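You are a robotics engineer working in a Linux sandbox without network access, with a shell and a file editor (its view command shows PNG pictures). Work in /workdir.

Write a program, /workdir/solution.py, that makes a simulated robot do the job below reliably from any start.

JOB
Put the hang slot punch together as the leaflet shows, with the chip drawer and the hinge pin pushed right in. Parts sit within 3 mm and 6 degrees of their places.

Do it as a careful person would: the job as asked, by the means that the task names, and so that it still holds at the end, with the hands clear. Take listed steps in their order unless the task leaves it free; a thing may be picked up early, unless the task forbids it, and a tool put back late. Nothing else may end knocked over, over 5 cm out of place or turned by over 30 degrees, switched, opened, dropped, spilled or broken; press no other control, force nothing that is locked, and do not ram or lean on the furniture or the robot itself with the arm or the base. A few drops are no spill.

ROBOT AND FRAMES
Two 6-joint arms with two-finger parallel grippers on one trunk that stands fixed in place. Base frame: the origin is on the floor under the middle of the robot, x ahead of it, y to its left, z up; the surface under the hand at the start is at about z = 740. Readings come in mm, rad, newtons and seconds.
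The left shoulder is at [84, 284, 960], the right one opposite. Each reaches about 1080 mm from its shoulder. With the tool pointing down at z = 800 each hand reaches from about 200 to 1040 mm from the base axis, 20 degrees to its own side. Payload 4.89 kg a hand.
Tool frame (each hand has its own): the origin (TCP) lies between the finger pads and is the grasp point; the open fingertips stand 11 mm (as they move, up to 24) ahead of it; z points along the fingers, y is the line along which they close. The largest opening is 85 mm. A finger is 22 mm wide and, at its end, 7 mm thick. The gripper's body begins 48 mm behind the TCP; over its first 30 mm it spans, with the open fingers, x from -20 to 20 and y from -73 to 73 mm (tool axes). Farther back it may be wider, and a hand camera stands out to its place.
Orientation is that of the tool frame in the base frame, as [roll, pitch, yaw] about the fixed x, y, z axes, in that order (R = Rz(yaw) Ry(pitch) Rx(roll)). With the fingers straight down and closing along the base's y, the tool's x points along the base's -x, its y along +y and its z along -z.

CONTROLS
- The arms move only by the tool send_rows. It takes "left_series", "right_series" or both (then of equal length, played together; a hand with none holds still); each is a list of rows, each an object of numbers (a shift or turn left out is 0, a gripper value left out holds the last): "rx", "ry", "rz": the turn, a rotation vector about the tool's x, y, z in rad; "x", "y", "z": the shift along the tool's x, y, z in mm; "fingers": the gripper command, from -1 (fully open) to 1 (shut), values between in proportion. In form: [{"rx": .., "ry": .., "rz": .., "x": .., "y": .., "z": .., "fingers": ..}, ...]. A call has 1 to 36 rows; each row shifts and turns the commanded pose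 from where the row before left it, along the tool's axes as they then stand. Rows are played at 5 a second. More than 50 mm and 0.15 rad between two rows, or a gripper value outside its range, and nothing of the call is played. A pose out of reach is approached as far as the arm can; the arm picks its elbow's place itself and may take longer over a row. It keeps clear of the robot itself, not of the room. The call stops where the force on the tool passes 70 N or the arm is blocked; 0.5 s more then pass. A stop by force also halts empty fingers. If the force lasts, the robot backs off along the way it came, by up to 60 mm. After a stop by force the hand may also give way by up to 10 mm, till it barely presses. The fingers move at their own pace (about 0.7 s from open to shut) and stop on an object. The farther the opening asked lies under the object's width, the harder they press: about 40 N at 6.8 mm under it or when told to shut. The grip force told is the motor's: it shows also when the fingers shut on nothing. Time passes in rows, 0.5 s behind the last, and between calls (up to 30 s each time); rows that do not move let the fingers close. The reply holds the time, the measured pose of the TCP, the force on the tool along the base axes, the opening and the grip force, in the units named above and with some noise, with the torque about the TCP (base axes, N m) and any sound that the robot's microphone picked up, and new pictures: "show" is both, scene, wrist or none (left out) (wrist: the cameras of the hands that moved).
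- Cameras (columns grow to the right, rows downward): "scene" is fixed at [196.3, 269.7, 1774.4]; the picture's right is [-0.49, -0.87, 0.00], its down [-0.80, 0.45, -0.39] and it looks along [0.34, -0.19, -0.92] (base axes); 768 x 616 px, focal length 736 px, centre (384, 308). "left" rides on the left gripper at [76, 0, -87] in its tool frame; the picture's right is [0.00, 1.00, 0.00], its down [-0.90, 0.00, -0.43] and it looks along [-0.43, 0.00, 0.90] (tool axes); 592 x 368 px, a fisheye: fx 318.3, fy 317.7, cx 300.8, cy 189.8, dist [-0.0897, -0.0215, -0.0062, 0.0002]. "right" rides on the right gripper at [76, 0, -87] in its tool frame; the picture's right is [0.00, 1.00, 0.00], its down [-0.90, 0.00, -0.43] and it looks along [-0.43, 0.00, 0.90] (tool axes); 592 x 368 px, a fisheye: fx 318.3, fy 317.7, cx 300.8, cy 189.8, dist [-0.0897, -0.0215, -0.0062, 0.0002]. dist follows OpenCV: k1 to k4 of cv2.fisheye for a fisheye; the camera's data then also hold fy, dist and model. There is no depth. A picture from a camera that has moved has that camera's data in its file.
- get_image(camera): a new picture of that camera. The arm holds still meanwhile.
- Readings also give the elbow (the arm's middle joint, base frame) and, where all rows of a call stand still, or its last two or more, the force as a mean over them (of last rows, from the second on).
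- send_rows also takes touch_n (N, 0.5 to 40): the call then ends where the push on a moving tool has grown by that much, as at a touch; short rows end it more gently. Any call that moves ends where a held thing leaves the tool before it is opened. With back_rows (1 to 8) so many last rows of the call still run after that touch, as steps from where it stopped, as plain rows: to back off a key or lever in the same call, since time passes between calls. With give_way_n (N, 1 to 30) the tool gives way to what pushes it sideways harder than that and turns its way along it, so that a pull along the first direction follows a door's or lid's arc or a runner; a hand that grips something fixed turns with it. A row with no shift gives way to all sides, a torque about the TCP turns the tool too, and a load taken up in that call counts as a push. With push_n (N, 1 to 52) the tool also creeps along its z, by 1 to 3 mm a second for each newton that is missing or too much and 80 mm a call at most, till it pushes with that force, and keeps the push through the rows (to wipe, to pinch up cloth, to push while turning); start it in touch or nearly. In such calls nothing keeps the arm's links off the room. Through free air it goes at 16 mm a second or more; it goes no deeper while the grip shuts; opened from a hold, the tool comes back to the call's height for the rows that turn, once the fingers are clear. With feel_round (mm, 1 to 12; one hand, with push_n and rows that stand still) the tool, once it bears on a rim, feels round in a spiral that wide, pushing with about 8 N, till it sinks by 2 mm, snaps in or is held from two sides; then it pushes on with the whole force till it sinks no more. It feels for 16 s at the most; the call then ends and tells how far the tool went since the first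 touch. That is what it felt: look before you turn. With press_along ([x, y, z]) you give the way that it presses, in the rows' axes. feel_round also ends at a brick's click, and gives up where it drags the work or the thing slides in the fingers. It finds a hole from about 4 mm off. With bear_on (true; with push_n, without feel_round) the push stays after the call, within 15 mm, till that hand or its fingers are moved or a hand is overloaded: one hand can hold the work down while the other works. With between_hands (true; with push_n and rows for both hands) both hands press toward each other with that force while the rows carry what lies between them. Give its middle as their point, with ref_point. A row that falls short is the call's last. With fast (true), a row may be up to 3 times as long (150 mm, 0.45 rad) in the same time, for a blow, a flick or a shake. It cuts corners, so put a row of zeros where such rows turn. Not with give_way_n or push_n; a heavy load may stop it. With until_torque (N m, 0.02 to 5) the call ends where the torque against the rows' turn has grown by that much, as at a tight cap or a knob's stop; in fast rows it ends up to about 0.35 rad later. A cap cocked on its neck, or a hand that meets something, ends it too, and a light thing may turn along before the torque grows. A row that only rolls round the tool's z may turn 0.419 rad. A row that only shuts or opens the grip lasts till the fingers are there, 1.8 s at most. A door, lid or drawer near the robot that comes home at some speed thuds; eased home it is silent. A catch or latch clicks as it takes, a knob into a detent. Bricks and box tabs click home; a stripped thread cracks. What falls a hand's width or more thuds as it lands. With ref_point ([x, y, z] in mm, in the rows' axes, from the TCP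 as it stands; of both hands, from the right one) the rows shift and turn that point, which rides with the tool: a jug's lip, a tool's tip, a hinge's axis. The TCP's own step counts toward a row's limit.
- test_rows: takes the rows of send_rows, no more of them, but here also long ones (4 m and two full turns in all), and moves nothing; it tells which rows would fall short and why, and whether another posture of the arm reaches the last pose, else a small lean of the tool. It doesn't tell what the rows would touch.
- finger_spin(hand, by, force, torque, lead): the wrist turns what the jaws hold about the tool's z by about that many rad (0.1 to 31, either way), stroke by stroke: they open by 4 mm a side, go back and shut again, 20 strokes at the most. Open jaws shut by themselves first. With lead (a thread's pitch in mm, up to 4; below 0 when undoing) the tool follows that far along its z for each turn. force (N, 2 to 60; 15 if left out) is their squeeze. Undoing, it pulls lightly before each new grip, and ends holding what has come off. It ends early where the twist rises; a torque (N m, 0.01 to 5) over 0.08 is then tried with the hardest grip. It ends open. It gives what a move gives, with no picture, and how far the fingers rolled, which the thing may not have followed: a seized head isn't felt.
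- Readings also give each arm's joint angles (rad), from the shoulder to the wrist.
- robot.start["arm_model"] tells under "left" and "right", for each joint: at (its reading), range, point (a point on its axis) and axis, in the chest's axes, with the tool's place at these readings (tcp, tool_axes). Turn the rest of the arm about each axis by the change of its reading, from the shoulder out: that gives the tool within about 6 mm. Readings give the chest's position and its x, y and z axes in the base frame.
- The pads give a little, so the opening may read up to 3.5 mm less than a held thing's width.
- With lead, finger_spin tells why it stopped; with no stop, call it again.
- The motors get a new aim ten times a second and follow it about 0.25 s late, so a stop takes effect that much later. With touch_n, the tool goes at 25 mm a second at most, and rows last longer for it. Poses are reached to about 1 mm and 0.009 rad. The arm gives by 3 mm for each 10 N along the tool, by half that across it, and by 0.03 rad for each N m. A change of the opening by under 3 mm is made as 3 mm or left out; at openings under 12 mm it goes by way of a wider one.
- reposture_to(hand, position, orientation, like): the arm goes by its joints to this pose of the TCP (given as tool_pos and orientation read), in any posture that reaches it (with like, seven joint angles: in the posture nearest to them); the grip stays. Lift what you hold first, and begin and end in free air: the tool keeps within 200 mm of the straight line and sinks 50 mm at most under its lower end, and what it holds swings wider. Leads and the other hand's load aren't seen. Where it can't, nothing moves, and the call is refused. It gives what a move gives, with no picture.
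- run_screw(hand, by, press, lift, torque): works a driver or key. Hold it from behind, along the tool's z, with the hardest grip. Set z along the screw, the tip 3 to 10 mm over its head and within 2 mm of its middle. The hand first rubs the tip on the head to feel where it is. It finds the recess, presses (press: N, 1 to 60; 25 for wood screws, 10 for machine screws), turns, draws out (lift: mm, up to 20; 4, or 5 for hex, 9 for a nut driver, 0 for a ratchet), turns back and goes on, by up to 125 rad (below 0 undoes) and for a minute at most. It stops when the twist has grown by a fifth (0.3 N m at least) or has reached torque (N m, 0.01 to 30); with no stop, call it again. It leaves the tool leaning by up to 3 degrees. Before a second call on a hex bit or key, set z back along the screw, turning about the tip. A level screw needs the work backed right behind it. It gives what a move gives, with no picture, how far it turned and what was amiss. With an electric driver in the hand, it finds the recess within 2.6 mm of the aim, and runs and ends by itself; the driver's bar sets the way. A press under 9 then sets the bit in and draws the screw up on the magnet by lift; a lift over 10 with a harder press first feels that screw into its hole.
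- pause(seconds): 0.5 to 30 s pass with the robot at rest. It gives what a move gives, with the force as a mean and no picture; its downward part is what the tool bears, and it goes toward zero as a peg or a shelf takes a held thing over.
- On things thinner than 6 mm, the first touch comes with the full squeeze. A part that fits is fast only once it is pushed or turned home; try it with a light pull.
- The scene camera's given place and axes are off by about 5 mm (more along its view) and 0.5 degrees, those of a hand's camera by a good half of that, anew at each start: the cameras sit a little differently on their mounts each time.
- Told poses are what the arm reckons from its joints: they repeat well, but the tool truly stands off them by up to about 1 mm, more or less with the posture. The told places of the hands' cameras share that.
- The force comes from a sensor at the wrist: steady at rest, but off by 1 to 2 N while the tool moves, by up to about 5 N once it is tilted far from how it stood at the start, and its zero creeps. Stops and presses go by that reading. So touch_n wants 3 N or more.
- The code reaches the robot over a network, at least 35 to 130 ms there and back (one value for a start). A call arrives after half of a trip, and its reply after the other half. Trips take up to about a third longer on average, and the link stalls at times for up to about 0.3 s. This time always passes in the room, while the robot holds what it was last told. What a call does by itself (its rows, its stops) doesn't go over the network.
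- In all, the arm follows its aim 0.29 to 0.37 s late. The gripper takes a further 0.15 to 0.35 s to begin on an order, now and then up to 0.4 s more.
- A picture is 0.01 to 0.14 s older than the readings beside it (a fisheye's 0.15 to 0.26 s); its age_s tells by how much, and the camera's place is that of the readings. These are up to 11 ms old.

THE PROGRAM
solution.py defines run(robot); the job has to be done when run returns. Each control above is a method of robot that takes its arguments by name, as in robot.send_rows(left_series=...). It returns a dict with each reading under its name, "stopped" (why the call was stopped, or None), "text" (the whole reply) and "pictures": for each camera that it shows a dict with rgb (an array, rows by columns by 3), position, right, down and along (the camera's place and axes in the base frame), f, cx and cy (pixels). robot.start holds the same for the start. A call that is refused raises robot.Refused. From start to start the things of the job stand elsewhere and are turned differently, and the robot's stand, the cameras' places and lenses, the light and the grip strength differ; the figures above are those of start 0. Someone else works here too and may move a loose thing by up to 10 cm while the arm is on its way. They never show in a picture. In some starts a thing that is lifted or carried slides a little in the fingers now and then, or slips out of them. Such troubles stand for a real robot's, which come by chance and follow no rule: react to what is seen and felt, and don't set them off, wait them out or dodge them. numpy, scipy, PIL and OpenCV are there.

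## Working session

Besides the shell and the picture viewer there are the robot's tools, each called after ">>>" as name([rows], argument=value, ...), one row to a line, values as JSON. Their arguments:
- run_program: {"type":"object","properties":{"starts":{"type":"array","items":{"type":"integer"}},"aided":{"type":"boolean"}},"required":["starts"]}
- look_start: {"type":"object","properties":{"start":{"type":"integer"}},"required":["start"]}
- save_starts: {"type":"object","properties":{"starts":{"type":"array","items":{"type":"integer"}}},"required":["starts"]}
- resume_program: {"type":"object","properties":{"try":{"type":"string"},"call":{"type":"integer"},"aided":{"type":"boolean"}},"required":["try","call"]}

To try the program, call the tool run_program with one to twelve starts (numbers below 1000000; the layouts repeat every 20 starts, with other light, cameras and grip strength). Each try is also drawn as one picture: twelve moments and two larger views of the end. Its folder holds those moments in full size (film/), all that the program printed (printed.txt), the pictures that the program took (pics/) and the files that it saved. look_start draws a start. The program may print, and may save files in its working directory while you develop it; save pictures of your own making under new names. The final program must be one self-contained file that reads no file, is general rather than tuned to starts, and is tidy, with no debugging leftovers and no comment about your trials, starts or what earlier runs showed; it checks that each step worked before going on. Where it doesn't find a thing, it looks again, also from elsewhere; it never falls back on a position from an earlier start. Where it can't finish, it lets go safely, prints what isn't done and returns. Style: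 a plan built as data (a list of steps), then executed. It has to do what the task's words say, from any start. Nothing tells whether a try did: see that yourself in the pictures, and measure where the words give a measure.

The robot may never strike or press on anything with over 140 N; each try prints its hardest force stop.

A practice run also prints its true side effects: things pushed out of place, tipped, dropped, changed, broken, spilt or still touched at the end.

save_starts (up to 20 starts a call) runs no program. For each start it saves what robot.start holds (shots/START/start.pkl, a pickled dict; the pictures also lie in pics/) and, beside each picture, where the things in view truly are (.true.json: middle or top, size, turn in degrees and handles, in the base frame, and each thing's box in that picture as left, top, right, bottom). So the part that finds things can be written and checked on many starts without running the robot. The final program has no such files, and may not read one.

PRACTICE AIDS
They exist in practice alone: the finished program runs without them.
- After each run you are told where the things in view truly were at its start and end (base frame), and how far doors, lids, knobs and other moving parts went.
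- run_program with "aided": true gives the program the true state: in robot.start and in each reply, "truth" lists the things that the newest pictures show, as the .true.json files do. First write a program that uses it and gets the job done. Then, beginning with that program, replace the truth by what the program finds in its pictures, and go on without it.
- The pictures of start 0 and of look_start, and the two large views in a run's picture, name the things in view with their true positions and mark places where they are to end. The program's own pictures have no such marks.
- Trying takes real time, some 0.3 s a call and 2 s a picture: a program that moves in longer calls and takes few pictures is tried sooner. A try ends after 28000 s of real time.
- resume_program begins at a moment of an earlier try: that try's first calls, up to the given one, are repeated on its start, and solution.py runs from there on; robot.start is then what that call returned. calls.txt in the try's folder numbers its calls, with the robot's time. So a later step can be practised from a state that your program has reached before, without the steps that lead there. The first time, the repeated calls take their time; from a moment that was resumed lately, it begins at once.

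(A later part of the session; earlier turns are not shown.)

```bash
cd /workdir; cat src/p4_arm.py src/p5_parts.py src/p6_bench.py
```

```text
# -------------------------------------------------------------------------------------- arms

DOWN = pose(np.diag([-1.0, 1.0, -1.0]))
WIDEST = 85.0
LINK_RADII = (85, 85, 75, 62)       # round the elbow and the three wrist joints


def lean_and_yaw(T):
    """Splits a tool pose into its lean from straight down (a rotation vector) and its yaw."""
    lean = swing(-Z, T[:3, 2])
    return to_twist(lean)[3:], heading(inv(lean) @ T @ DOWN)


def glide(A, B, pace, extra_yaw=0):
    """Evenly spaced tool poses from A (left out) to B."""
    (lean_a, yaw_a), (lean_b, yaw_b) = lean_and_yaw(A), lean_and_yaw(B)
    yaw = (yaw_b - yaw_a + 180) % 360 - 180 + extra_yaw
    n = max(1, math.ceil(max(norm(B[:3, 3] - A[:3, 3]) / pace,
                             (math.radians(abs(yaw)) + norm(lean_b - lean_a)) / 0.13)))
    return [from_twist(np.r_[A[:3, 3] + s * (B[:3, 3] - A[:3, 3]), lean_a + s * (lean_b - lean_a)])
            @ turn(Z, yaw_a + s * yaw) @ DOWN for s in np.arange(1, n + 1) / n]


class Arm:
    """One arm with its gripper and camera, driven by absolute tool poses."""

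    def __init__(self, robot, readings, name):
        self.robot, self.readings, self.name = robot, readings, name
        self.side = 1 if name == 'left' else -1
        model = robot.start['arm_model'][name]
        chest = pose(np.array(readings['chest axes']).T, readings['chest position'])
        self.moving = [i for i, (low, high) in enumerate(model['range']) if high > low]
        self.zero, self.limits = np.array(model['at'])[self.moving], np.array(model['range'])[self.moving]
        self.pivots = apply(chest, model['point'])[self.moving]
        self.axes = np.array(model['axis'])[self.moving] @ chest[:3, :3].T
        self.home = self.aim = self.tool
        self.mount = Frame(np.eye(4))

    @property
    def tool(self):
        R = Rotation.from_euler('xyz', self.readings[self.name + '_orientation']).as_matrix()
        return pose(R, self.readings[self.name + '_tool_pos'])

    @property
    def opening(self):
        return self.readings[self.name + '_grip_width']

    @property
    def force(self):
        return np.array(self.readings[self.name + '_wrist_force'])

    @property
    def gripper(self):
        return Frame(self.tool, shape=gripper_shape(round(self.opening)))

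    def chain(self, joints):
        """The joints' pivots and axes, and the tool's pose, at these joint angles."""
        M, pivots, axes = np.eye(4), [], []
        for pivot, axis, q in zip(self.pivots, self.axes, joints - self.zero):
            pivots.append(apply(M, pivot))
            axes.append(M[:3, :3] @ axis)
            M = M @ placed(turn(axis, math.degrees(q)), pivot, pivot)
        return np.array(pivots), np.array(axes), M @ self.home

    def solve(self, T, joints):
        """Joint angles near `joints` that give tool pose T, or None."""
        for _ in range(25):
            pivots, axes, M = self.chain(joints)
            error = np.r_[(T[:3, 3] - M[:3, 3]) / 300, to_twist(T @ inv(M))[3:]]
            if norm(error) < 0.005:
                return joints
            J = np.c_[np.cross(axes, M[:3, 3] - pivots) / 300, axes].T
            step = J.T @ np.linalg.solve(J @ J.T + 1e-4 * np.eye(6), error)
            joints = joints + step / max(1, abs(step).max() / 0.5)
        return None

    def within(self, joints, margin):
        return joints is not None and bool(
            ((joints > self.limits[:, 0] + margin) & (joints < self.limits[:, 1] - margin)).all())

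    def reaches(self, T, room):
        """Whether the arm gets to T in its usual posture, with play in every joint and its links off the room."""
        joints = self.solve(T, self.zero)
        if joints is None:
            return False
        joints = np.r_[joints[:-1], (joints[-1] + math.pi) % math.tau - math.pi]
        return (self.within(joints, np.array([0.1, 0.1, 0.2, 0.1, 0.1, 0.12])) and abs(math.sin(joints[4])) > 0.3
                and (room.distances(self.chain(joints)[0][2:]) > LINK_RADII).all())

    def route(self, targets, pace):
        """Poses through the targets, each time turning the way that the wrist allows."""
        poses, joints = [self.aim], np.array(self.readings[self.name + '_joint angles'])[self.moving]
        for target in targets:
            for extra_yaw in (0, 360, -360):
                leg, q = glide(poses[-1], target, pace, extra_yaw), joints
                for T in glide(poses[-1], target, 60, extra_yaw):
                    q = self.solve(T, q)
                    if not self.within(q, 0.02):
                        break
                else:
                    poses, joints = poses + leg, q
                    break
            else:
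                raise Trouble(f'the {self.name} arm cannot get there')
        return poses

    def send(self, rows, **options):
        try:
            reply = self.robot.send_rows(**{self.name + '_series': rows}, **options)
        except self.robot.Refused as refusal:
            raise Trouble(f'a move was refused: {refusal}') from None
        self.readings.update(reply)
        return reply['stopped']

    def move(self, *targets, pace=40.0, opening=None, **options):
        """Moves through the targets. False if a touch or anything else ended it early."""
        poses = self.route(targets, pace)
        poses.append(poses[-1])
        for first in range(0, len(poses) - 1, 36):
            leg = poses[first:first + 37]
            rows = [dict(zip(('x', 'y', 'z', 'rx', 'ry', 'rz'), to_twist(inv(a) @ b).tolist()))
                    for a, b in zip(leg, leg[1:])]
            if opening is not None:
                rows[0]['fingers'] = 1 - 2 * min(opening, WIDEST) / WIDEST
            stopped = self.send(rows, **options)
            if stopped:
                self.aim = self.nearest_on(leg)
                return False
            self.aim = leg[-1]
        return True

    def nearest_on(self, poses):
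        """Where on a path the arm stands, or its own pose if it has left the path."""
        at, best = self.tool[:3, 3], (2.0, self.tool)
        for A, B in zip(poses, poses[1:]):
            step = B[:3, 3] - A[:3, 3]
            s = np.clip((at - A[:3, 3]) @ step / (step @ step + 1e-9), 0, 1)
            T = A @ from_twist(s * to_twist(inv(A) @ B))
            best = min(best, (apart(T, self.tool, 60), T), key=lambda c: c[0])
        return best[1]

    def go(self, *targets, **options):
        """A move through free air, which has to arrive."""
        for _ in range(3):
            if not self.move(*targets, **options):
                raise Trouble(f'the {self.name} arm was stopped: {self.readings["stopped"]}')
            if apart(self.aim, self.tool, 100) < 3:
                return
            self.aim, targets = self.tool, targets[-1:]
        raise Trouble(f'the {self.name} arm falls short')

    def settle(self, target, point, across=np.zeros(3)):
        """Works the joints' play out, so that `point` (tool frame) is true across the given direction."""
        self.go(target)
        for tolerance in (0.4, 0.6):
            miss = apply(target, point) - apply(self.tool, point)
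            miss -= across * (miss @ across)
            if norm(miss) < tolerance:
                break
            self.move(shift(0.8 * miss) @ self.aim)

    def grip(self, opening):
        self.send([dict(fingers=1 - 2 * min(opening, WIDEST) / WIDEST)])


# ------------------------------------------------------------------------------------- parts

LEVEL = np.eye(4)


@dataclass(frozen=True, eq=False)
class Hold:
    """Where the fingers take a part: they close along `across` and reach `depth` past `point`."""
    point: tuple
    across: np.ndarray
    width: float
    depth: float
    cost: float = 0.0


@dataclass(frozen=True, eq=False)
class Stance:
    """A way for a part to lie, the turns in which to look for it so, and how freely a fit may move it."""
    pose: np.ndarray
    yaws: range = range(0, 360, 10)
    slack: tuple = (20, 20, 20, 0.3, 0.3, 0.3)

    @property
    def spans(self):
        return np.minimum(self.slack, (5, 5, 9, 0.15, 0.15, 0.1))


def stances(*turns):
    return tuple(Stance(turn(axis, degrees)) for axis, degrees in turns)


@dataclass(frozen=True, eq=False)
class Kind:
    name: str
    shape: Shape
    stances: tuple                  # the ways it usually lies, the best first
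    tumbled: tuple = ()             # other ways it may lie after a fall
    holds: tuple = ()
    twins: tuple = (LEVEL,)         # moves that bring it onto itself
    camera_side: np.ndarray = None  # the side of the body from which the hand camera sees it go in best
    lean: float = 0.0               # how far the hand should lean back from the body as it goes in
    slip: tuple = (4, 0.7, 4, 0.01, 0.15, 0.01)     # how far it may be off its place in the fingers (tool axes)


BODY = Kind('slot punch body', body_shape(), (Stance(LEVEL, slack=(20, 20, 3, 0.01, 0.01, 0.3)),))
DRAWER = Kind(
    'chip drawer', drawer_shape(), stances((Y, 0)), stances((Y, 180), (Y, 90), (Y, -90), (X, 15), (X, -15)),
    (Hold((0, -81, 9), X, 21.8, 6.5), Hold((0, -55, 6), X, 37, 3.5, 30), Hold((0, -35, 6), X, 37, 3.5, 45),
     Hold((0, -78, 9), Z, 15.4, 8, 45)), camera_side=Y, lean=12)
DIE = Kind(
    'die plate', plate_shape(-40, 3.8), stances((Y, 0)), stances((Y, 22), (Y, -22), (X, 22), (X, -22)),
    (Hold((-13, 0, 2), Y, 57, 3.5), Hold((-24, 0, 2), Y, 57, 3.5, 15), Hold((-2, 0, 2), Y, 57, 3.5, 15),
     Hold((-13, 0, 2), X, 54, 3.5, 45)), camera_side=-X)
GUIDE = Kind(
    'guide block', plate_shape(-32.1, 9.9, step=2), stances((Y, 0)),
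    stances((Y, 180), (Y, 90), (Y, -90), (X, 90), (X, -90), (Y, 22), (Y, -22), (X, 22), (X, -22)),
    (Hold((-9, 0, 5), Y, 57, 3.5), Hold((-19, 0, 5), Y, 57, 3.5, 15), Hold((1, 0, 5), Y, 57, 3.5, 15),
     Hold((-9, 0, 6), X, 46.1, 3.5, 45)), camera_side=-X)
SPRING = Kind(
    'return spring', spring_shape(),
    (Stance(LEVEL, range(1), (20, 20, 0.5, 0.002, 0.002, 0.002)),
     Stance(turn(Y, 90), range(0, 180, 15), (0.5, 20, 20, 0.3, 0.002, 0.002))), (),
    (Hold((0, 0, 9), Y, 11.6, 4.5),),
    tuple(placed(turn(Z, spin) @ turn(Y, over), 7.8 * Z, 7.8 * Z) for spin in range(0, 360, 15) for over in (0, 180)),
    camera_side=-X, slip=None)
HEAD = Kind(
    'punch head', head_shape(), stances((Y, 33), (Y, 0)), stances((Y, 170), (Y, -84), (X, 65), (X, -65)),
    (Hold((-7, 0, 4), Y, 57, 6), Hold((-16, 0, 4), Y, 57, 6, 12), Hold((3, 0, 4), Y, 57, 6, 12),
     Hold((-4, 0, 4), X, 48.5, 6, 45)), camera_side=-X)
LEVER = Kind(
    'slot punch lever', lever_shape(), stances((Y, -8)), stances((Y, 180), (X, 90), (X, -90), (Y, 14), (Y, -30)),
    (Hold((-40, 0, 8), Y, 56, 6.5), Hold((-28, 0, 8), Y, 56, 6.5, 10), Hold((-55, 0, 8), Y, 56, 6.5, 10),
     Hold((-70, 0, 8), Y, 56, 6.5, 30), Hold((-42, 0, 9), Z, 11.7, 0.5, 45)), camera_side=-X)
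PIN_SLACK = (20, 20, 20, 0.3, 0.002, 0.3)
PIN = Kind(
    'hinge pin', pin_shape(), (Stance(turn(X, -3), slack=PIN_SLACK),),
    tuple(Stance(turn(X, tilt), slack=PIN_SLACK) for tilt in (14, -20)),
    (Hold((0, -10, 0), X, 13.6, 5), Hold((0, -16, 0), X, 13.6, 5, 12), Hold((0, 14, 0), X, 4.8, 3, 45)),
    camera_side=Y, lean=10)

BODY_SLACK = (10, 10, 0.7, 0.003, 0.003, 0.2)
SEAT_SLACK = (5, 5, 5, 0.1, 0.1, 0.1)


class Part(Frame):
    """A part and what is known of its pose: lying loose, in a hand, or seated in the body."""

    def __init__(self, kind):
        super().__init__(None, shape=kind.shape)
        self.kind, self.name, self.stances = kind, kind.name, kind.stances
        self.score, self.last_seen = 0.0, None

    def put(self, T, slack=None, parent=None):
        self.T, self.prior, self.slack, self.parent = T, T, slack, parent

    def lose(self, near):
        """It may have fallen, so it may lie any way up."""
        self.put(None)
        self.last_seen, self.stances = near, self.kind.stances + self.kind.tumbled


@dataclass(frozen=True, eq=False)
class Grasp:
    pick: np.ndarray            # the tool's pose in the world
    in_hand: np.ndarray         # the part's pose in the tool frame
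    hold: Hold
    opening: float


# --------------------------------------------------------------------------------- the bench

TABLE_HEIGHT = 740.0
TRAVEL_HEIGHT = 84.0    # above the mat: clear of the finished punch
GOOD_FIT = 0.4


class Bench:
    """The two arms, what is known of the things on the table, and the ways to move and look among them."""

    def __init__(self, robot):
        self.robot, self.readings = robot, dict(robot.start)
        self.left, self.right = self.arms = [Arm(robot, self.readings, name) for name in ('left', 'right')]
        self.body, self.parts = Part(BODY), []
        self.mat = Frame(None, shape=mat_shape())
        self.room = Frame(np.eye(4), parent=self.mat, shape=room_shape())
        self.floor = TABLE_HEIGHT + MAT_THICKNESS

    def known(self, but=None):
        return [t for t in (self.body, self.mat, *self.parts) if t.T is not None and t is not but]

    def other(self, arm):
        return self.right if arm is self.left else self.left

    def nearer(self, spot):
        return self.left if spot[1] > self.body.centre[1] else self.right

    def clearance(self, tool, opening, things):
        skin = apply(tool, gripper_shape(round(opening)).skin)
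        return min(thing.distances(skin).min() for thing in things)

    def travel(self, arm, target, load=None, opening=None):
        """Up, across above everything on the mat and away from the leaflet, and down to the target."""
        points = gripper_shape(0 if load is None else round(arm.opening)).skin
        if load is not None:
            points = np.vstack([points, apply(load.parent.T @ load.T, load.shape.corners)])
        hang = max(-(points @ T[2, :3]).min() for T in [arm.aim, *glide(arm.aim, target, 100)])
        height = self.floor + TRAVEL_HEIGHT + hang
        start, end = (shift(max(0, height - T[2, 3]) * Z) @ T for T in (arm.aim, target))
        if start[2, 3] > end[2, 3] + 100:
            end = shift((start[2, 3] - end[2, 3]) * Z) @ end
        via = []
        if angle(start[:3, 0], end[:3, 0]) > 30:
            via = [shift(min(0, self.mat.T[0, 3] + 60 - T[0, 3]) * X) @ T for T in (start, end)]
        arm.go(start, *via, end, target, pace=45 if load is None else 28, opening=opening)

    def park(self, arm):
        spot = (430, self.mat.T[1, 3] + arm.side * 350, self.floor + 300)
        if norm(arm.aim[:3, 3] - spot) > 5:
            self.travel(arm, shift(spot) @ DOWN)

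    def free_spot(self, arm, part):
        """The most open place on the arm's half of the mat."""
        spots = lattice(apply(self.mat.T, (-10, arm.side * 200, 0)), (90, 120), 15).reshape(-1, 3)
        room = np.min([thing.distances(spots + 3 * Z) for thing in self.known(but=part)], 0)
        return spots[room.argmax()]

    def picture(self, arm, shake=ARM_SLACK):
        view = View(self.robot.get_image(camera=arm.name)['pictures'][arm.name], arm.mount,
                    [a.gripper for a in self.arms])
        view.shake.slack = shake
        return view

    def face(self, arm, target, yaw, lean=0, distance=200):
        """Points the hand camera at the target, from as near the asked pose as is free."""
        ways = itertools.product((0, 30, 60, 100, 150), (1, 0.6, 0), (0, 20, -20, 45, -45, 90, -90))
        for more, share, veer in sorted(ways, key=lambda w: w[0] + 150 * (1 - w[1]) + 1.5 * abs(w[2])):
            R = turn(Z, yaw + veer) @ DOWN @ turn(Y, lean * share)
            tool = placed(R, apply(CAMERA_IN_TOOL, (distance + more) * Z), target)
            if (self.clearance(tool, WIDEST, [self.room, self.body]) > 15
                    and self.clearance(tool, WIDEST, [self.other(arm).gripper]) > 35 and arm.reaches(tool, self.room)):
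                if apart(tool, arm.aim, 100) > 8:
                    self.travel(arm, tool, opening=WIDEST)
                return
        raise Trouble(f'the {arm.name} camera cannot get a view')

    def look(self, arm, *where):
        self.face(arm, *where)
        return self.picture(arm)

    def level_body(self, T):
        self.body.put(placed(turn(Z, heading(T)), (0, 0, 0), (*T[:2, 3], self.floor)), BODY_SLACK)

    def track_body(self, views):
        """Follows the body, which stands loose, in new views."""
        self.level_body(self.body.T)
        if refit(self.body, self.body, (14, 14, 0, 0, 0, 0.14), views, self.known()) < GOOD_FIT:
            raise Trouble('the body is not where it was')

    def calibrate(self, arm):
        """Finds how the hand camera sits on its mount, from four views of the body."""
        body, views, guess = self.body, [], self.body.T
        for yaw, lean in ((0, 0), (0, 28), (-85 * arm.side, -18), (60 * arm.side, 5)):
            self.face(arm, apply(guess, body.shape.centre), yaw, lean, 190)
            view = self.picture(arm, shake=None)
            body.put(guess, (10, 10, 10, 0.05, 0.05, 0.2))
            refit(body, body, (12, 12, 6, 0, 0, 0.05), [view], self.known())
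            view.shake.T, view.shake.slack = inv(view.world) @ guess @ inv(body.T) @ view.world, ARM_SLACK
            views.append(view)
        arm.mount.slack = (2.5, 2.5, 3.5, 0.005, 0.005, 0.005)
        self.level_body(guess)
        fit([body], views, (3,) + FINE, self.known())
        arm.mount.slack = None
        print('mount', arm.name, to_twist(arm.mount.T).round(4), 'body', to_twist(body.T).round(3), body.scores.round(2))  # debug
        if body.scores.min() < GOOD_FIT:
            arm.mount.T = arm.mount.prior
            raise Trouble(f'the {arm.name} camera does not make out the body')
        self.level_body(body.T)
```

```bash
cd /workdir; cat src/p7_search.py src/p8_skills.py src/p9_plan.py
```

```text
# ------------------------------------------------------------------------------ finding parts

CELL = 2.0              # of the map in which parts stand out from mat and table
SWEEPS = (              # wide views of each half of the table: x and y on the mat, the hand's yaw and lean
    ((0, 60, 90, 15), (0, 230, 90, 15), (0, 400, 90, 15)),
    ((-60, 90, 0, 15), (80, 110, 0, 5), (80, 350, 0, 5), (-70, 370, 0, 15)))


class Finder:
    """Finds things: roughly in wide views, then exactly in close ones."""

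    def __init__(self, bench):
        self.bench = bench

    # ---- mat and body

    def overview(self, picture):
        """Places the mat, a cool oblong on the warm table, by the scene camera; gives the greenest spot on it."""
        bench, view, cell = self.bench, View(picture, Frame(LEVEL)), 4
        grid = lattice((500, 50, bench.floor), (400, 700), cell)
        pixels = view.project(grid)
        red, green, blue = np.moveaxis(np.log(view.sample(view.soft, pixels).clip(0) + 8), -1, 0) * view.inside(pixels)
        size = np.int32(2 * MAT_HALF / cell) + 1
        inner, outer = (cv2.boxFilter(red - blue, -1, tuple(s.tolist()), normalize=False) for s in (size, size + 10))
        contrast = (outer - inner) / ((size + 10).prod() - size.prod()) - inner / size.prod()
        margin = np.s_[size[1] // 2:-size[1] // 2, size[0] // 2:-size[0] // 2]
        bench.mat.T = shift(grid[margin][peaks(contrast[margin], 1, -np.inf, 1)[0]])
        on_mat = (abs(grid - bench.mat.T[:3, 3])[..., :2] < MAT_HALF).all(-1)
        greenness = cv2.blur(green - np.maximum(red, blue), (15, 15))
        return grid[peaks(np.where(on_mat, greenness, -1), 1, -np.inf, 1)[0]]

    def find_body(self, arm):
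        """Looks for the body from above, and then closely."""
        bench, body = self.bench, self.bench.body
        for each in bench.arms:
            bench.park(each)
        spot = self.overview(bench.robot.get_image(camera='scene')['pictures']['scene'])
        bench.level_body(shift(spot))
        view = bench.look(arm, spot, 0, 10, 290)
        guess = self.best_pose(body, [view], propose(body.shape, body.stances, [view], [view.covered(())], spot, 50), [])
        bench.level_body(guess.T if guess.score > GOOD_FIT else shift(spot))
        if guess.score < GOOD_FIT:
            raise Trouble('the body is not to be seen')

    def fit_mat(self, views):
        mat = self.bench.mat
        mat.prior, mat.slack = mat.T, (20, 20, 0.3, 0.001, 0.001, 0.02)
        refit(mat, mat, (28, 28, 0, 0, 0, 0.01), views, self.bench.known())
        print('mat', to_twist(mat.T).round(3), mat.scores.round(2))  # debug
        if mat.score < 0.75 * GOOD_FIT:
            raise Trouble('the mat is not to be made out')

    def start(self):
        """Finds mat and body, tunes the hand cameras on the body, and finds the loose parts."""
        bench = self.bench
        self.overview(bench.robot.start['pictures']['scene'])
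        self.find_body(bench.left)
        for arm in bench.arms:
            bench.park(bench.other(arm))
            bench.calibrate(arm)
        self.survey(SWEEPS[0])

    # ---- loose parts in wide views

    def survey(self, sweep):
        """Looks over the whole table and finds the loose parts anew; gives the views."""
        bench, views = self.bench, []
        for arm in bench.arms[::-1]:
            bench.park(bench.other(arm))
            views += [bench.look(arm, apply(bench.mat.T, (x, arm.side * y, 0)), -arm.side * yaw, lean, 310)
                      for x, y, yaw, lean in sweep]
        self.fit_mat(views)
        self.assign([part for part in bench.parts if part.parent is None], views)
        return views

    def assign(self, parts, views):
        """Gives each part the place that suits it best, the large parts first and the clearest first."""
        for part in parts:
            part.put(None)
        for group in ([p for p in parts if p.kind not in (PIN, SPRING)], [p for p in parts if p.kind is PIN],
                      [p for p in parts if p.kind is SPRING]):
            odd = self.odd_map(views) if group else None
            ranking = [(guess, part) for part in group for guess in self.guesses(part, views, odd)]
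            for guess, part in sorted(ranking, key=lambda pair: -pair[0].score):
                centre = apply(guess.T, [part.shape.centre])
                taken = any(p.T is not None and p.distances(centre)[0] < 6 for p in parts)
                print('   ', part.name, centre[0].round(), round(guess.score, 2), 'taken' if taken else '') if guess.score > 0.3 else 0  # debug
                if part.T is None and not taken and guess.score > 0.75 * GOOD_FIT:
                    part.put(guess.T)

    def odd_map(self, views):
        """A grid over the table, and for each point the share of the views that show something unknown there."""
        mat = self.bench.mat
        grid = lattice(mat.T[:3, 3], (204, 590), CELL)
        beyond = (abs(apply(inv(mat.T), grid)[..., :2]) - MAT_HALF).max(-1)
        zones = (beyond < -4, beyond > 7)
        odd, seen = np.moveaxis([oddness(view, grid, zones, self.bench.known()) for view in views], 1, 0)
        return grid, np.float32(np.clip(odd - 0.6, 0, 1).sum(0) / np.maximum(seen.sum(0), 1))

    def guesses(self, part, views, odd):
        """Poses for the part at the places where something of its size stands out, the best first."""
        (grid, share), known, found = odd, self.bench.known(but=part), []
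        blur = part.shape.radius / CELL / 2.5
        blobs = cv2.GaussianBlur(share, (0, 0), blur) - 0.7 * cv2.GaussianBlur(share, (0, 0), 2 * blur)
        for place in peaks(blobs, 7, 0.2 * blobs.max() + 0.002, 2 * blur):
            spot = grid[place]
            near = sorted(views, key=lambda view: angle(spot - view.world[:3, 3], view.world[:3, 2]))
            near = [view for view in near if view.shows(spot)][:2] or near[:1]
            proposals = self.proposals(part, near, spot, 10 + 0.35 * part.shape.radius, known)
            found.append(self.best_pose(part, near, proposals, known, thorough=False))
        part.put(None)
        return best_guesses(found, 5)

    # ---- one part in close views

    def proposals(self, part, views, spot, spread, known):
        """Poses near the spot: on the mat or the table, or on what stands there."""
        mat = self.bench.mat
        on_mat = (abs(apply(inv(mat.T), spot)[:2]) < MAT_HALF).all()
        floors = {self.bench.floor - (0 if on_mat else MAT_THICKNESS)}
        for thing in known:
            for solid in thing.shape.solids:
                corners = apply(thing.world, solid)
                if (corners.min(0)[:2] < spot[:2]).all() and (spot[:2] < corners.max(0)[:2]).all():
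                    floors.add(round(corners[:, 2].max()))
        masks = [view.explained(known) for view in views]
        return [guess for floor in floors
                for guess in propose(part.shape, part.stances, views, masks, np.r_[spot[:2], floor], spread)]

    def best_pose(self, part, views, guesses, known, thorough=True):
        """Fits the part from the best of the guesses and leaves it at the pose that fits best."""
        def fitted(guess, search=False):
            for view in views:
                view.shake.T = view.shake.prior
            part.put(guess.T, guess.stance.slack)
            if search:
                refit(part, part, guess.stance.spans, views, known, part.shape.centre)
            else:
                fit([part], views, (7, 5) + FINE if part.shape.radius > 20 else FINE, known)
            unusual = guess.stance not in part.kind.stances
            return Guess((part.score + part.scores.min()) / 2 - 0.03 * unusual, part.T, guess.stance)

        guesses = [fitted(guess) for guess in best_guesses(guesses, 4 + len(part.stances) if thorough else 3)]
        if not thorough:
            return best_guesses(guesses, 1)[0]
        guesses = [fitted(guess, search=True) for guess in best_guesses(guesses, 2 + len(part.stances) // 3)]
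        print('   rivals', np.round([g.score for g in guesses], 2))  # debug
        return fitted(best_guesses(guesses, 1)[0])

    def spots(self, part):
        """Where to look for the part: where it was, round about there, and then wherever it seems to be."""
        bench = self.bench
        if part.T is not None:
            part.last_seen = part.centre
            yield part.last_seen
        if part.last_seen is not None:
            spot = np.r_[part.last_seen[:2], bench.floor]
            arm = bench.nearer(spot)
            bench.park(bench.other(arm))
            views = [bench.look(arm, spot, yaw, 10, 310) for yaw in (45, -45)]
            yield from self.likely_spots(part, views, 2)
            if bench.body.distances(spot[None] + 10 * Z)[0] < 60:
                yield from apply(bench.body.T, [(5, 0, 40), (-30, 0, 25), (40, 0, 55)])
        part.stances = part.kind.stances + part.kind.tumbled
        for sweep in SWEEPS[::-1]:
            yield from self.likely_spots(part, self.survey(sweep), 3)

    def likely_spots(self, part, views, count):
        part.put(None)
        guesses = self.guesses(part, views, self.odd_map(views))
        print('   likely', [(apply(g.T, part.shape.centre).round().tolist(), round(float(g.score), 2)) for g in guesses])  # debug
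        return [apply(guess.T, part.shape.centre) for guess in guesses[:count] if guess.score > 0.5 * GOOD_FIT]

    def locate(self, part, arm=None):
        """Finds the part's exact pose; gives the arm that looked and its views."""
        bench = self.bench
        for spot in self.spots(part):
            looker, known = arm or bench.nearer(spot), bench.known(but=part)
            bench.park(bench.other(looker))
            views = [bench.look(looker, spot, yaw, -5, 180) for yaw in (-50, 50)]
            self.best_pose(part, views, self.proposals(part, views, spot, 22, known), known)
            print('found', part.name, part.centre.round(1), part.T[:3, 2].round(3), round(heading(part.T)), part.scores.round(2))  # debug
            if part.scores.min() > GOOD_FIT and part.score > 1.2 * GOOD_FIT:
                return looker, views
            part.put(None)
        raise Trouble(f'the {part.name} is not to be seen')


# ------------------------------------------------------------------------------ fitting parts

NUDGES = ((0, 0), (0, 0), (1, 0), (-1, 0), (0, 1), (0, -1), (2, 0), (-2, 0))
HOVER = 42.0            # how far short of a part the open fingers wait
FIRM_PUSH = 27.0        # N
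WATCHER_SLACK = (1.5, 1.5, 1.5, 0.003, 0.003, 0.003)


class Fitting:
    """One attempt at a step: a hand fetches the part and brings it to its seat while the other hand watches."""
    way = None          # the direction in which the part goes in, in the body's frame
    arm = None

    def __init__(self, bench, finder, step, part):
        self.bench, self.finder, self.step, self.part = bench, finder, step, part
        self.body, self.grasp = bench.body, None

    @property
    def watcher(self):
        return self.bench.other(self.arm)

    @property
    def holding(self):
        return self.grasp is not None and abs(self.arm.opening - self.grasp.hold.width + 1) < 3.5

    @property
    def in_hand(self):
        return self.part.parent.T @ self.part.T

    def grasps(self):
        """Ways to take the part and bring it to its seat: cost, pick pose, part in hand, hold, place pose."""
        part, body = self.part, self.body.T
        kind, goal = part.kind, body @ self.step.seat
        lying = part.spun(part.T, LEVEL if kind.axis is Z else turn(Z, heading(part.T @ turn(Z, 90)) - 90))
        spins = range(0, 360, 15) if kind.axis is Z else (0,)
        back = -(body @ turn(X, kind.lean))[:3, 2]
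        for hold, spin, flip, lean, less in itertools.product(kind.holds, spins, (1, -1), range(-60, 61, 6),
                                                             (0, 1.2, 2.4, 3.6)):
            z = turn(hold.across, lean)[:3, :3] @ -Z
            y = flip * hold.across
            tool = pose(np.array([np.cross(y, z), y, z]).T, hold.point + z * (hold.depth - less - fingertip(hold.width)))
            pick, place = lying @ turn(Z, spin) @ tool, goal @ tool
            cost = hold.cost + 6 * less + angle(pick[:3, 2], -Z) ** 2 / 90 + angle(place[:3, 2], back) ** 2 / 45
            cost += 40 * (place[:3, 0] @ body[:3, :3] @ kind.camera_side < 0)
            cost += abs(lean_and_yaw(pick)[1]) / 30
            if angle(pick[:3, 2], -Z) < 60:
                yield cost, pick, inv(tool), hold, place

    def choose_grasp(self):
        bench, arm = self.bench, self.arm
        best, near = (math.inf, None), bench.known(but=self.part)
        for cost, pick, in_hand, hold, place in sorted(self.grasps(), key=lambda g: g[0]):
            if cost >= best[0]:
                break
            if bench.clearance(pick, hold.width, [bench.room]) < 1.2:
                continue
            for gap in (7, 4):
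                opening = hold.width + 2 * gap
                room = min(bench.clearance(pick @ shift(-back * Z), width, near)
                           for back, width in ((0, hold.width), (0, opening), (20, opening), (HOVER, opening)))
                total = cost + (7 - gap) * 4 + 8 * max(0, 6 - room)
                if room > 0.5 and total < best[0] and arm.reaches(pick, bench.room) and arm.reaches(place, bench.room):
                    best = (total, Grasp(pick, in_hand, hold, opening))
        if best[1] is None:
            raise Trouble(f'the fingers cannot get at the {self.part.name}')
        return best[1]

    def fetch(self):
        """Finds the part and takes it."""
        bench, part = self.bench, self.part
        self.arm, views = self.finder.locate(part, self.arm)
        arm, grasp, before = self.arm, self.choose_grasp(), part.T
        bench.travel(arm, grasp.pick @ shift(-HOVER * Z), opening=grasp.opening)
        fit([part], views + [bench.picture(arm, shake=None)], (5,) + FINE, bench.known())
        pick = part.spun(part.T, before) @ inv(before) @ grasp.pick
        print('pick', arm.name, pick[:3, 3].round(1), np.round(lean_and_yaw(pick)[0], 2), round(lean_and_yaw(pick)[1]), grasp.hold.point, grasp.opening, 'moved', (pick - grasp.pick)[:3, 3].round(1), part.scores.round(2))  # debug
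        if part.scores.min() < 0.75 * GOOD_FIT:
            raise Trouble(f'the {part.name} has moved')
        self.grasp = replace(grasp, pick=pick)
        if not arm.move(pick, pace=5, touch_n=8):
            raise Trouble(f'the fingers met something by the {part.name}')
        arm.settle(pick, (0, 0, 0))
        miss = to_twist(inv(arm.tool) @ pick) * (1, 0, 1, 0, 1, 0)
        arm.grip(0)
        print('grip', arm.opening, arm.readings[arm.name + '_grip_force'], arm.force, miss.round(3))  # debug
        if not self.holding:
            raise Trouble(f'the fingers missed the {part.name}')
        contact = shift(apply(grasp.in_hand, grasp.hold.point))
        part.put(inv(contact) @ grasp.in_hand, None, Frame(from_twist(miss) @ contact, part.kind.slip, Frame(arm.tool)))

    def watch(self):
        self.bench.face(self.watcher, apply(self.body.T, self.step.focus),
                        heading(self.body.T) - self.watcher.side * self.watch_yaw, -28, 220)

    def two_views(self):
        views = [self.bench.picture(self.arm, shake=None), self.bench.picture(self.watcher, WATCHER_SLACK)]
        self.bench.track_body(views)
        return views

    def measure(self):
        """Measures the held part and the body together."""
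        if not self.holding:
            raise Trouble(f'the {self.part.name} has slipped out of the fingers')
        part, contact = self.part, self.part.parent
        contact.parent.T, contact.prior = self.arm.tool, contact.T
        views, known = self.two_views(), self.bench.known()
        was = contact.T  # debug
        refit(part, contact, np.multiply(contact.slack, (1.5, 0, 1.5, 0, 1, 0)), views, known)
        fit([part, self.body], views, FINE, known)
        print('  measure', part.scores.round(2), 'slip', to_twist(inv(was) @ contact.T).round(3), 'body', self.body.scores.round(2), to_twist(self.body.T).round(3))  # debug

    def line_up(self, offset):
        """Brings the held part to an offset from its seat, looking again after every large correction."""
        arm = self.arm
        self.watch()
        for _ in range(4):
            self.measure()
            ready = self.part.spun(self.body.T @ shift(offset) @ self.step.seat, arm.aim @ self.in_hand) @ inv(self.in_hand)
            off = to_twist(inv(arm.tool @ self.in_hand) @ ready @ self.in_hand)
            arm.settle(ready, apply(self.in_hand, self.step.lead), self.body.T[:3, :3] @ self.way)
            print('  off', off.round(3), 'left', to_twist(inv(ready @ self.in_hand) @ arm.tool @ self.in_hand).round(3))  # debug
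            if norm(off * (1, 1, 1, 60, 60, 60) * np.r_[1 - abs(self.way), 1, 1, 1]) < 3:
                return

    def advance(self, short, force):
        """Moves the held part in, to `short` of its seat or till a touch; gives how far it still is from its seat."""
        arm, way = self.arm, self.body.T[:3, :3] @ self.way

        def gap():
            return (self.body.T @ self.step.seat - arm.tool @ self.in_hand)[:3, 3] @ way

        arm.move(shift((gap() - short) * way) @ arm.aim, pace=2, touch_n=force)
        print('  gap', round(gap(), 1), 'force', arm.force, self.watcher.force, bool(arm.readings['stopped']))  # debug
        if not self.holding:
            raise Trouble(f'the {self.part.name} has slipped out of the fingers')
        return gap()

    def release(self):
        self.arm.grip(self.arm.opening + 10)
        self.grasp = None
        self.part.put(self.step.seat, SEAT_SLACK, self.body)
        self.arm.go(self.arm.aim @ shift(-HOVER * Z), pace=15)

    def inspect(self):
        """How the part, let go, stands off its seat."""
        part, seat = self.part, self.step.seat
        self.watch()
        views = self.two_views()
        part.put(seat, SEAT_SLACK, self.body)
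        fit([part, self.body], views, (5,) + FINE, self.bench.known())
        print('  inspect', part.name, part.scores.round(2), to_twist(inv(seat) @ part.T).round(3), self.body.scores.round(2), to_twist(self.body.T).round(3))  # debug

    def recover(self):
        """Leaves the part lying free and the hand clear of it."""
        arm, grasp, part = self.arm, self.grasp, self.part
        if grasp is None:
            return
        if self.holding and part.parent:
            self.bench.park(self.watcher)
            rest = grasp.pick @ grasp.in_hand @ inv(self.in_hand)
            self.bench.travel(arm, shift(8 * Z) @ rest, part)
            arm.move(shift(-3 * Z) @ rest, pace=2, touch_n=5)
        if arm.opening > 3:
            arm.grip(max(grasp.opening, arm.opening + 8))
        self.grasp = None
        part.put(grasp.pick @ grasp.in_hand)
        arm.go(arm.aim @ shift(-HOVER * Z), pace=15)


class LowerIn(Fitting):
    """Sets a part down on the posts or between the cheeks."""
    way, watch_yaw = -Z, 75

    def perform(self):
        step, bench = self.step, self.bench
        self.fetch()
        bench.travel(self.arm, self.body.T @ shift((step.start + 6) * Z) @ step.seat @ inv(self.in_hand), self.part)
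        for dx, dy in NUDGES:
            self.line_up((dx, dy, step.start))
            ready = self.arm.aim
            if self.advance(-2, 7) < step.enough:
                break
            self.arm.go(ready, pace=5)
        else:
            raise Trouble(f'the {self.part.name} does not go in')
        self.release()
        self.inspect()


class SlideIn(Fitting):
    """Slides a part in from the right and presses it home, while the left hand backs the body."""
    way, watch_yaw = Y, 45

    def back_body(self):
        """Sets the left fingertips by the body's far side, in line with the push."""
        body, (x, _, z) = self.body.T, self.step.focus
        R = body @ turn(X, -22) @ turn(Z, -90) @ DOWN
        tool = placed(R, (-FINGER_HALF_WIDTH, 0, fingertip(10)), apply(body, (x, BODY_SIDE + 0.7, max(z, 15))))
        self.bench.travel(self.watcher, shift(12 * body[:3, 1]) @ tool, opening=10)
        self.watcher.move(tool, pace=3, touch_n=6)

    def unback_body(self):
        self.watcher.go(shift(15 * self.body.T[:3, 1]) @ self.watcher.aim, pace=5)

    def press_home(self, gap):
        """Pushes the part's end with the shut fingers."""
        body, arm, (x, _, z) = self.body.T, self.arm, self.step.focus
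        butt = self.step.seat[1, 3] + self.part.shape.corners[:, 1].min()
        R = body @ turn(X, 15) @ turn(Z, 90) @ DOWN
        home = placed(R, (-FINGER_HALF_WIDTH, 0, fingertip(0)), apply(body, (x, butt, z)))
        behind = shift(-(gap + 18) * body[:3, 1]) @ home
        arm.go(shift(-(gap + 18) * body[:3, 1]) @ arm.aim)
        self.bench.travel(arm, behind, opening=0)
        arm.move(shift(-(gap + 4) * body[:3, 1]) @ home, pace=4)
        arm.move(shift(18 * body[:3, 1]) @ home, pace=1.2, touch_n=FIRM_PUSH)
        print('  push', ((arm.tool[:3, 3] - home[:3, 3]) @ body[:3, 1]).round(1), arm.force, self.watcher.force, self.watcher.tool[:3, 3], arm.readings['stopped'])  # debug
        arm.go(behind, pace=5)

    def perform(self):
        step, bench = self.step, self.bench
        self.arm = bench.right
        self.fetch()
        bench.travel(self.arm, self.body.T @ shift((0, -step.start - 4, 6)) @ step.seat @ inv(self.in_hand), self.part)
        for dx, dz in NUDGES:
            self.line_up((dx, -step.start, dz))
            ready = self.arm.aim
            self.back_body()
            gap = self.advance(7, 10)
            if gap < step.enough:
                break
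            self.arm.go(ready, pace=5)
            self.unback_body()
        else:
            raise Trouble(f'the {self.part.name} does not go in')
        self.release()
        self.press_home(gap)
        self.unback_body()
        bench.face(self.arm, apply(self.body.T, step.focus), heading(self.body.T) + 40, -5, 200)
        self.inspect()


# ---------------------------------------------------------------------------------- the plan

@dataclass(frozen=True, eq=False)
class Step:
    """One picture of the leaflet. Poses and points are in the body's frame."""
    kind: Kind
    skill: type
    seat: np.ndarray
    start: float                # the part is lined up this far before its seat
    enough: float               # it is safely in once it is this near its seat
    focus: tuple                # where it goes in
    lead: tuple = (0, 0, 0)     # the point of the part that goes in first, in the part's frame


PLAN = [
    Step(DRAWER, SlideIn, shift((-20.1, 30, 2.3)), 80, 55, (-20.1, -48, 10)),
    Step(DIE, LowerIn, shift((POST_X, 0, 20)), 41, 4, (-5, 0, 45)),
    Step(GUIDE, LowerIn, shift((POST_X, 0, 24)), 37, 3, (-5, 0, 45)),
    Step(SPRING, LowerIn, shift((POST_X, -POST_Y, 34)), 27, 13, (POST_X, -POST_Y, 50)),
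    Step(SPRING, LowerIn, shift((POST_X, POST_Y, 34)), 27, 13, (POST_X, POST_Y, 50)),
    Step(HEAD, LowerIn, shift((POST_X, 0, 50)), 12, 2, (-5, 0, 50)),
    Step(LEVER, LowerIn, shift((45, 0, 60)), 24, 1.5, (15, 0, 60)),
    Step(PIN, SlideIn, shift((45, -BODY_SIDE, 60)), 88, 50, (45, -48, 60), (0, 76, 0)),
]
ATTEMPTS = 4


def run(robot):
    bench = Bench(robot)
    finder = Finder(bench)
    bench.parts = [Part(step.kind) for step in PLAN]
    finder.survey()
    for step, part in zip(PLAN, bench.parts):
        for _ in range(ATTEMPTS):
            print('==', part.name, bench.readings['t'])  # debug
            fitting = step.skill(bench, finder, step, part)
            try:
                fitting.perform()
                break
            except Trouble as trouble:
                print(f'{part.name}: {trouble}')
                fitting.recover()
        else:
            break
    for arm in bench.arms:
        bench.park(arm)
```

```bash
cd /workdir; cat dev/build.py dev/hook.py dev/data.py dev/show.py dev/calls.py dev/aided.py tmp/t15.py tmp/t13.py
```

```text
import sys, glob, re
src = ''.join(open(f).read() for f in sorted(glob.glob('/workdir/src/p*.py')))
open('/workdir/dev/sol.py', 'w').write(src)
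if '--final' in sys.argv:
    out = ''.join(l for l in src.splitlines(True) if not l.rstrip().endswith('# debug'))
else:
    src = ''.join(l.replace('print(', '_dbg(') if l.rstrip().endswith('# debug') else l for l in src.splitlines(True))
    out = src + '\n\n' + ''.join(open(a).read() for a in sys.argv[1:] if a.endswith('.py')) + open('/workdir/dev/hook.py').read()
open('/workdir/solution.py', 'w').write(out)
compile(out, 'solution.py', 'exec')


# ---- development logging (left out of the final build)
import pickle as _pickle, traceback as _traceback, time as _time
np.set_printoptions(suppress=True, linewidth=200)
_LOG = dict(views=[], fits=[], calls=[])
_fit, _run, _view_init = fit, run, View.__init__
_NCALL = [0]
import builtins as _builtins
_DBG = open('debug.txt', 'w')
def _dbg(*a):
    _builtins.print(f'[{_NCALL[0]}]', *a, file=_DBG, flush=True)
def print(*a):
    _builtins.print(*a); _dbg(*a)

def _init(self, picture, mount, grippers=()):
    _view_init(self, picture, mount, grippers)
    self.index = len(_LOG['views'])
    _LOG['views'].append(dict(picture={k: (v if k != 'rgb' else cv2.imencode('.png', v)[1]) for k, v in picture.items()},
                              mount=mount.T, grippers=[(g.T, g.opening) for g in grippers], truth=_LOG.get('truth'), call=_NCALL[0]))
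View.__init__ = _init
_gr = Arm.gripper.fget
def _gripper(self):
    g = _gr(self); g.opening = round(self.opening); return g
Arm.gripper = property(_gripper)

_best_fit = best_fit
_DEPTH = [0]
def best_fit(thing, frame, starts, views, reaches, blockers=()):
    before = [thing.world]
    _DEPTH[0] += 1
    out = _best_fit(thing, frame, starts, views, reaches, blockers)
    _DEPTH[0] -= 1
    _note([thing], before, views, blockers)
    return out

def fit(things, views, reaches=ROUGH, blockers=()):
    before = [t.world for t in things]
    out = _fit(things, views, reaches, blockers)
    if not _DEPTH[0]:
        _note(things, before, views, blockers)
    return out

def _note(things, before, views, blockers):
    _LOG['fits'].append(dict(things=[(getattr(t, 'name', 'mat'), t.world, b, t.score) for t, b in zip(things, before)],
                             views=[(v.index, v.world) for v in views],
                             blockers=[(getattr(t, 'name', 'mat'), t.world) for t in blockers if t not in things]))

class _Proxy:
    def __init__(self, robot):
        self._r = robot; self.start = robot.start; self.Refused = robot.Refused
    def __getattr__(self, name):
        f = getattr(self._r, name)
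        def call(**kw):
            _NCALL[0] += 1
            r = f(**kw)
            if r.get('truth'): _LOG['truth'] = r['truth']
            _LOG.setdefault('cpu', []).append(_time.process_time())
            _LOG['calls'].append((name, {k: v for k, v in kw.items()}, {k: v for k, v in r.items() if k != 'pictures'}))
            for line in r['text'].split('\n'):
                if any(w in line for w in ('sound', 'heard', 'click', 'thud', 'left the')):
                    _dbg('   !!', line[:200])
            return r
        return call

def run(robot):
    t0 = _time.process_time()
    try:
        _run(_Proxy(robot))
    except Exception:
        print(_traceback.format_exc()[-1500:])
    finally:
        print('cpu', round(_time.process_time() - t0), 'pictures', len(_LOG['views']))
        _pickle.dump(_LOG, open('log.pkl', 'wb'))
import sys; sys.path.insert(0,'/workdir/dev')
from show import *
from bench import calib
import os
def survey_data(run):
    """scene view, 6 survey views, truth, mat frame, body part"""
    L=load(run); r=int(run.split('_')[0])
    if r==8:
        idx=(5,6,7,18,19,20); cal=((1,2,3,4),(14,15,16,17))
    else:
        idx=(5,6,7,12,13,14); cal=((1,2,3,4),(8,9,10,11))
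    truth={}
    for i in (0,)+idx[:3 if r==8 else 6]:
        for t in L['views'][i]['truth']: truth[t['name'],tuple(t['centre'])]=t
    T=[t for t in truth.values()]
    m=mat_of(run); T=layout(int(run.split('_')[1]))
    fn=f'/workdir/tmp/mounts_{run}.pkl'
    if not os.path.exists(fn):
        pickle.dump([calib(L,c,shift(m+(42,0,0)))[0].T for c in cal],open(fn,'wb'))
    ms=pickle.load(open(fn,'rb'))
    views=[getview(L,i) for i in idx]
    for k,v in enumerate(views): v.mount.T=ms[k//3]
    body=Part(BODY); body.put(shift(m+(42,0,0)))
    return getview(L,0),views,T,Frame(shift(m),shape=mat_shape()),body
RUNS=['8_0','8_6','8_10','8_11','9_0','9_1','9_2','9_11']
import json
def layout(start):
    T={}
    for f in sorted(glob.glob(f'/workdir/shots/{start%20}/**/*.true.json',recursive=True)):
        d=json.load(open(f)); d=d if isinstance(d,list) else d.get('things',d)
        for t in d: T[t['name'],tuple(t['centre'])]=t
    return list(T.values())
def mat_of(run):
    m=[np.array(t['centre']) for t in layout(int(run.split('_')[1])) if 'mat' in t['name']][0]; m[2]=746; return m
"""show.py RUN 'fit indices or name' [cols] : overlays of logged fits"""
import sys, pickle, glob; sys.path.insert(0, '/workdir/dev')
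from sol import *
from mont import mont, lab
np.set_printoptions(suppress=True, linewidth=200)
KINDS = {k.name: k for k in (BODY, DRAWER, DIE, GUIDE, SPRING, HEAD, LEVER, PIN)}
SH = {n: k.shape for n, k in KINDS.items()}; SH['mat'] = mat_shape()
def load(run):
    r, _, st = str(run).partition('_')
    return pickle.load(open(glob.glob(f'/workdir/runs/{int(r):03d}_start{st or "*"}/log.pkl')[0], 'rb'))
def getview(L, i, world=None):
    d = L['views'][i]; p = dict(d['picture']); p['rgb'] = cv2.imdecode(p['rgb'], 1)
    v = View(p, Frame(d['mount']), [Frame(T, shape=gripper_shape(o)) for T, o in d['grippers']])
    if world is not None: v.mount.T = inv(v.told) @ world
    return v
def overlay(v, things, blockers=(), size=(560, 420), whole=False, label='', first_only=False, gam=0.65):
    P = []
    for t in things:
        pts, tan = v.visible(t.shape, t.world, [o for o in (*things, *blockers, *v.grippers) if o is not t])
        if len(pts):
            n, off, w = v.edges(pts, tan, 2); P.append(np.c_[v.project(pts), off, w])
    box = (P[0] if first_only else np.vstack(P))[:, :2] if P else None
    if whole or not P: lo, hi = np.zeros(2, int), v.size
    else: lo, hi = np.maximum(box.min(0) - 20, 0).astype(int), np.minimum(box.max(0) + 20, v.size).astype(int)
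    im = v.rgb[lo[1]:hi[1], lo[0]:hi[0]]; sc = min(size[0] / im.shape[1], size[1] / im.shape[0])
    im = (255 * (cv2.resize(im, None, fx=sc, fy=sc, interpolation=cv2.INTER_CUBIC) / 255.) ** gam).astype(np.uint8)
    for x, y, off, w in (np.vstack(P) if P else []):
        c = (0, 0, 255) if w == 0 else ((0, 255, 0) if abs(off) < 0.7 else (255, 0, 0))
        cv2.circle(im, tuple(int(round(a * 8)) for a in (np.array([x, y]) - lo + 0.5) * sc - 0.5), 6, c, -1, cv2.LINE_AA, 3)
    return lab(im, label)
def fit_images(L, k, **kw):
    f = L['fits'][k]
    things = [Frame(T, shape=SH[n]) for n, T, _, _ in f['things']]; bl = [Frame(T, shape=SH[n]) for n, T in f['blockers']]
    return [overlay(getview(L, i, W), things, bl, label=f"f{k} v{i} " + ' '.join(f"{t[0].split()[-1]} {t[3]:.2f}" for t in f['things']), **kw) for i, W in f['views']]
if __name__ == '__main__':
    L = load(sys.argv[1])
    if len(sys.argv) == 2:
        last = None
        for k, f in enumerate(L['fits']):
            key = ([i for i, _ in f['views']], [t[0].split()[-1] for t in f['things']])
            if key != last: print(f"\nf{k}", *key, 'call', L['views'][key[0][0]]['call'], end=' ')
            print('/'.join(f'{t[3]:.2f}' for t in f['things']), end=' '); last = key
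        print()
    else:
        ims = []
        for a in sys.argv[2].split(','):
            ims += [overlay(getview(L, int(a[1:])), [], label=a, size=(592, 420))] if a[0] == 'v' else fit_images(L, int(a), whole='w' in sys.argv[4:], first_only='f' in sys.argv[4:])
        mont(ims, int(sys.argv[3]) if len(sys.argv) > 3 else 3, '/workdir/tmp/m.png')
import sys, pickle, glob, numpy as np
np.set_printoptions(suppress=True, linewidth=200)
r, _, st = sys.argv[1].partition('_')
L=pickle.load(open(glob.glob(f'/workdir/runs/{int(r):03d}_start{st or "*"}/log.pkl')[0],'rb'))
a,b=int(sys.argv[2]),int(sys.argv[3])
for i,(n,kw,r) in enumerate(L['calls'],1):
    if a<=i<=b:
        if n=='get_image': print(i,'img',kw.get('camera')); continue
        arms=[k[:-7] for k in kw if k.endswith('_series')] or [kw.get('hand','left')]
        for arm in arms:
            rows=kw.get(arm+'_series',[])
            print(i,arm[0],len(rows),{k:v for k,v in kw.items() if not k.endswith('_series')},'t',r['t'],r[arm+'_tool_pos'],r[arm+'_orientation'],'F',r[arm+'_wrist_force'],'w',r[arm+'_grip_width'],r[arm+'_grip_force'],'| oF',r[('left' if arm=='right' else 'right')+'_wrist_force'],(r['stopped'] or '')[:110])
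def _truth_spots(self, part):
    b = self.bench
    for attempt in range(3):
        if attempt or part.T is None:
            for arm in b.arms: b.park(arm)
            View(b.robot.get_image(camera='scene')['pictures']['scene'], Frame(np.eye(4)))
            things = [t for t in _LOG['truth'] if t['name'] == part.name]
            print('truth', [(t['centre'], t['yaw'], t['tilt']) for t in things])
            things = [t for t in things if not any(p.parent is b.body and p.kind is part.kind and norm(p.centre - t['centre']) < 8 for p in b.parts if p is not part)]
            others = [p for p in b.parts if p is not part and p.kind is part.kind and p.parent is None and p.T is not None]
            things.sort(key=lambda t: -min([norm(p.centre - t['centre']) for p in others], default=0))
            if things: yield np.array(things[0]['centre'], float)
        else:
            yield part.centre

def _truth_survey(self):
    b = self.bench
    truth = b.robot.start['truth']
    b.mat.T = shift((480, 0, b.floor))
    for arm in b.arms: b.park(arm)
    r = b.robot.get_image(camera='scene')
    View(r['pictures']['scene'], Frame(np.eye(4)))
    truth = list({(t['name'], tuple(t['centre'])): t for t in truth + r['truth']}.values())
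    where = {t['name']: np.array(t['centre']) for t in truth}
    b.mat.T = shift((*where['grey work mat'][:2], b.floor))
    b.level_body(shift(where[BODY.name]))
    for arm in b.arms:
        b.calibrate(arm)
        for y in (60, 230, 400):
            b.look(arm, apply(b.mat.T, (0, arm.side * y, 0)), -90 * arm.side, 15, 310)
        b.park(arm)
    for part in b.parts:
        t = [t for t in truth if t['name'] == part.name][[p for p in b.parts if p.kind is part.kind].index(part)]
        yaw = t['yaw'] + 90
        part.put(placed(turn(Z, yaw) @ part.kind.stances[0].pose, part.shape.centre, t['centre']))
        print(part.name, t['centre'], t['yaw'], t['tilt'])
YAW0 = {}
Finder.spots, Finder.survey = _truth_spots, _truth_survey
from sys import path; path.insert(0,'/workdir/dev')
from data import *
import time
def fake(mat,body):
    b=Bench.__new__(Bench); b.floor=746.; b.mat=mat; b.body=body; b.parts=[Part(s.kind) for s in PLAN]; return b
if __name__=='__main__':
  for run in sys.argv[1:] or RUNS:
    scene,views,T,mat,body=survey_data(run); b=fake(mat,body); f=Finder(b); t0=time.time()
    mat.T=shift((13,-18,0))@mat.T; f.fit_mat(views); print(run,mat.T[:3,3]-mat_of(run))
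    f.assign(b.parts,views)
    print('RESULT',run,round(time.time()-t0),[(p.name.split()[-1],None if p.T is None else round(min(norm(p.centre-t['centre']) for t in T if t['name']==p.name),1)) for p in b.parts])
from sys import path; path.insert(0,'/workdir/dev')
from data import *
import time
CELL=2.0
def oddness(view, mat, known):
    grid=lattice(mat.T[:3,3],(215,560),CELL)
    xy=apply(inv(mat.T),grid)[...,:2]
    edge=(abs(xy)-MAT_HALF).max(-1)
    px=view.project(grid)
    seen=view.inside(px)&(view.sample(view.covered(known),px)==0)&(xy[...,0]>-200)&(xy[...,0]<190)
    if view.bend is not None: seen&=norm((px-view.middle)/view.focal,axis=-1)<0.8
    im=np.log(cv2.medianBlur(view.sample(view.soft,px),3)+8)
    res=np.zeros_like(im)
    for zone in (seen&(edge<-4),seen&(edge>7)):
        if zone.sum()<200: continue
        d=np.where(zone[...,None],im-np.median(im[zone],0),0)
        w=zone*1.0; bg=np.zeros_like(d)
        for sig,tol in ((25,0.2),(12,0.1),(8,0.06)):
            w=(zone&(norm((d-bg)*1,axis=2)<tol*1.7)).astype(np.float32)
            bg=cv2.GaussianBlur(d*w[...,None],(0,0),sig)/(cv2.GaussianBlur(w,(0,0),sig)[...,None]+1e-3)
        res[zone]=(d-bg)[zone]
    grey=res.mean(2); odd=np.hypot(grey/0.08,norm(res-grey[...,None],axis=2)/0.035)
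    return odd,seen,view.sample(view.rgb,px)
if __name__=='__main__':
  rows=[]
  for run in sys.argv[1:]:
    scene,views,T,mat,body=survey_data(run)
    refit(mat,mat,(1,1,0,0,0,0),views) if 0 else None
    scene.mount.slack=(6,6,8,.01,.01,.01); mat.slack=None; body.slack=None
    scene.shake.slack=None; fit([mat,body],[scene],(14,12,9)+ROUGH); print(run,to_twist(scene.mount.T).round(3),mat.score,body.score)
    for v in [scene]+views:
        t0=time.time(); odd,seen,rgb=oddness(v,mat,[mat,body])
        im=np.dstack([np.clip(odd*80,0,255)]*3).astype(np.uint8); im[odd>1,2]=0; im[~seen]=(40,0,40)
        if v is scene: rows.append(np.ascontiguousarray(rgb))
        rows.append(im)
  print(time.time()-t0)
  cv2.imwrite('tmp/m.png',np.vstack([np.hstack(rows[i:i+8]) for i in range(0,len(rows),8)])[...,::-1])
```

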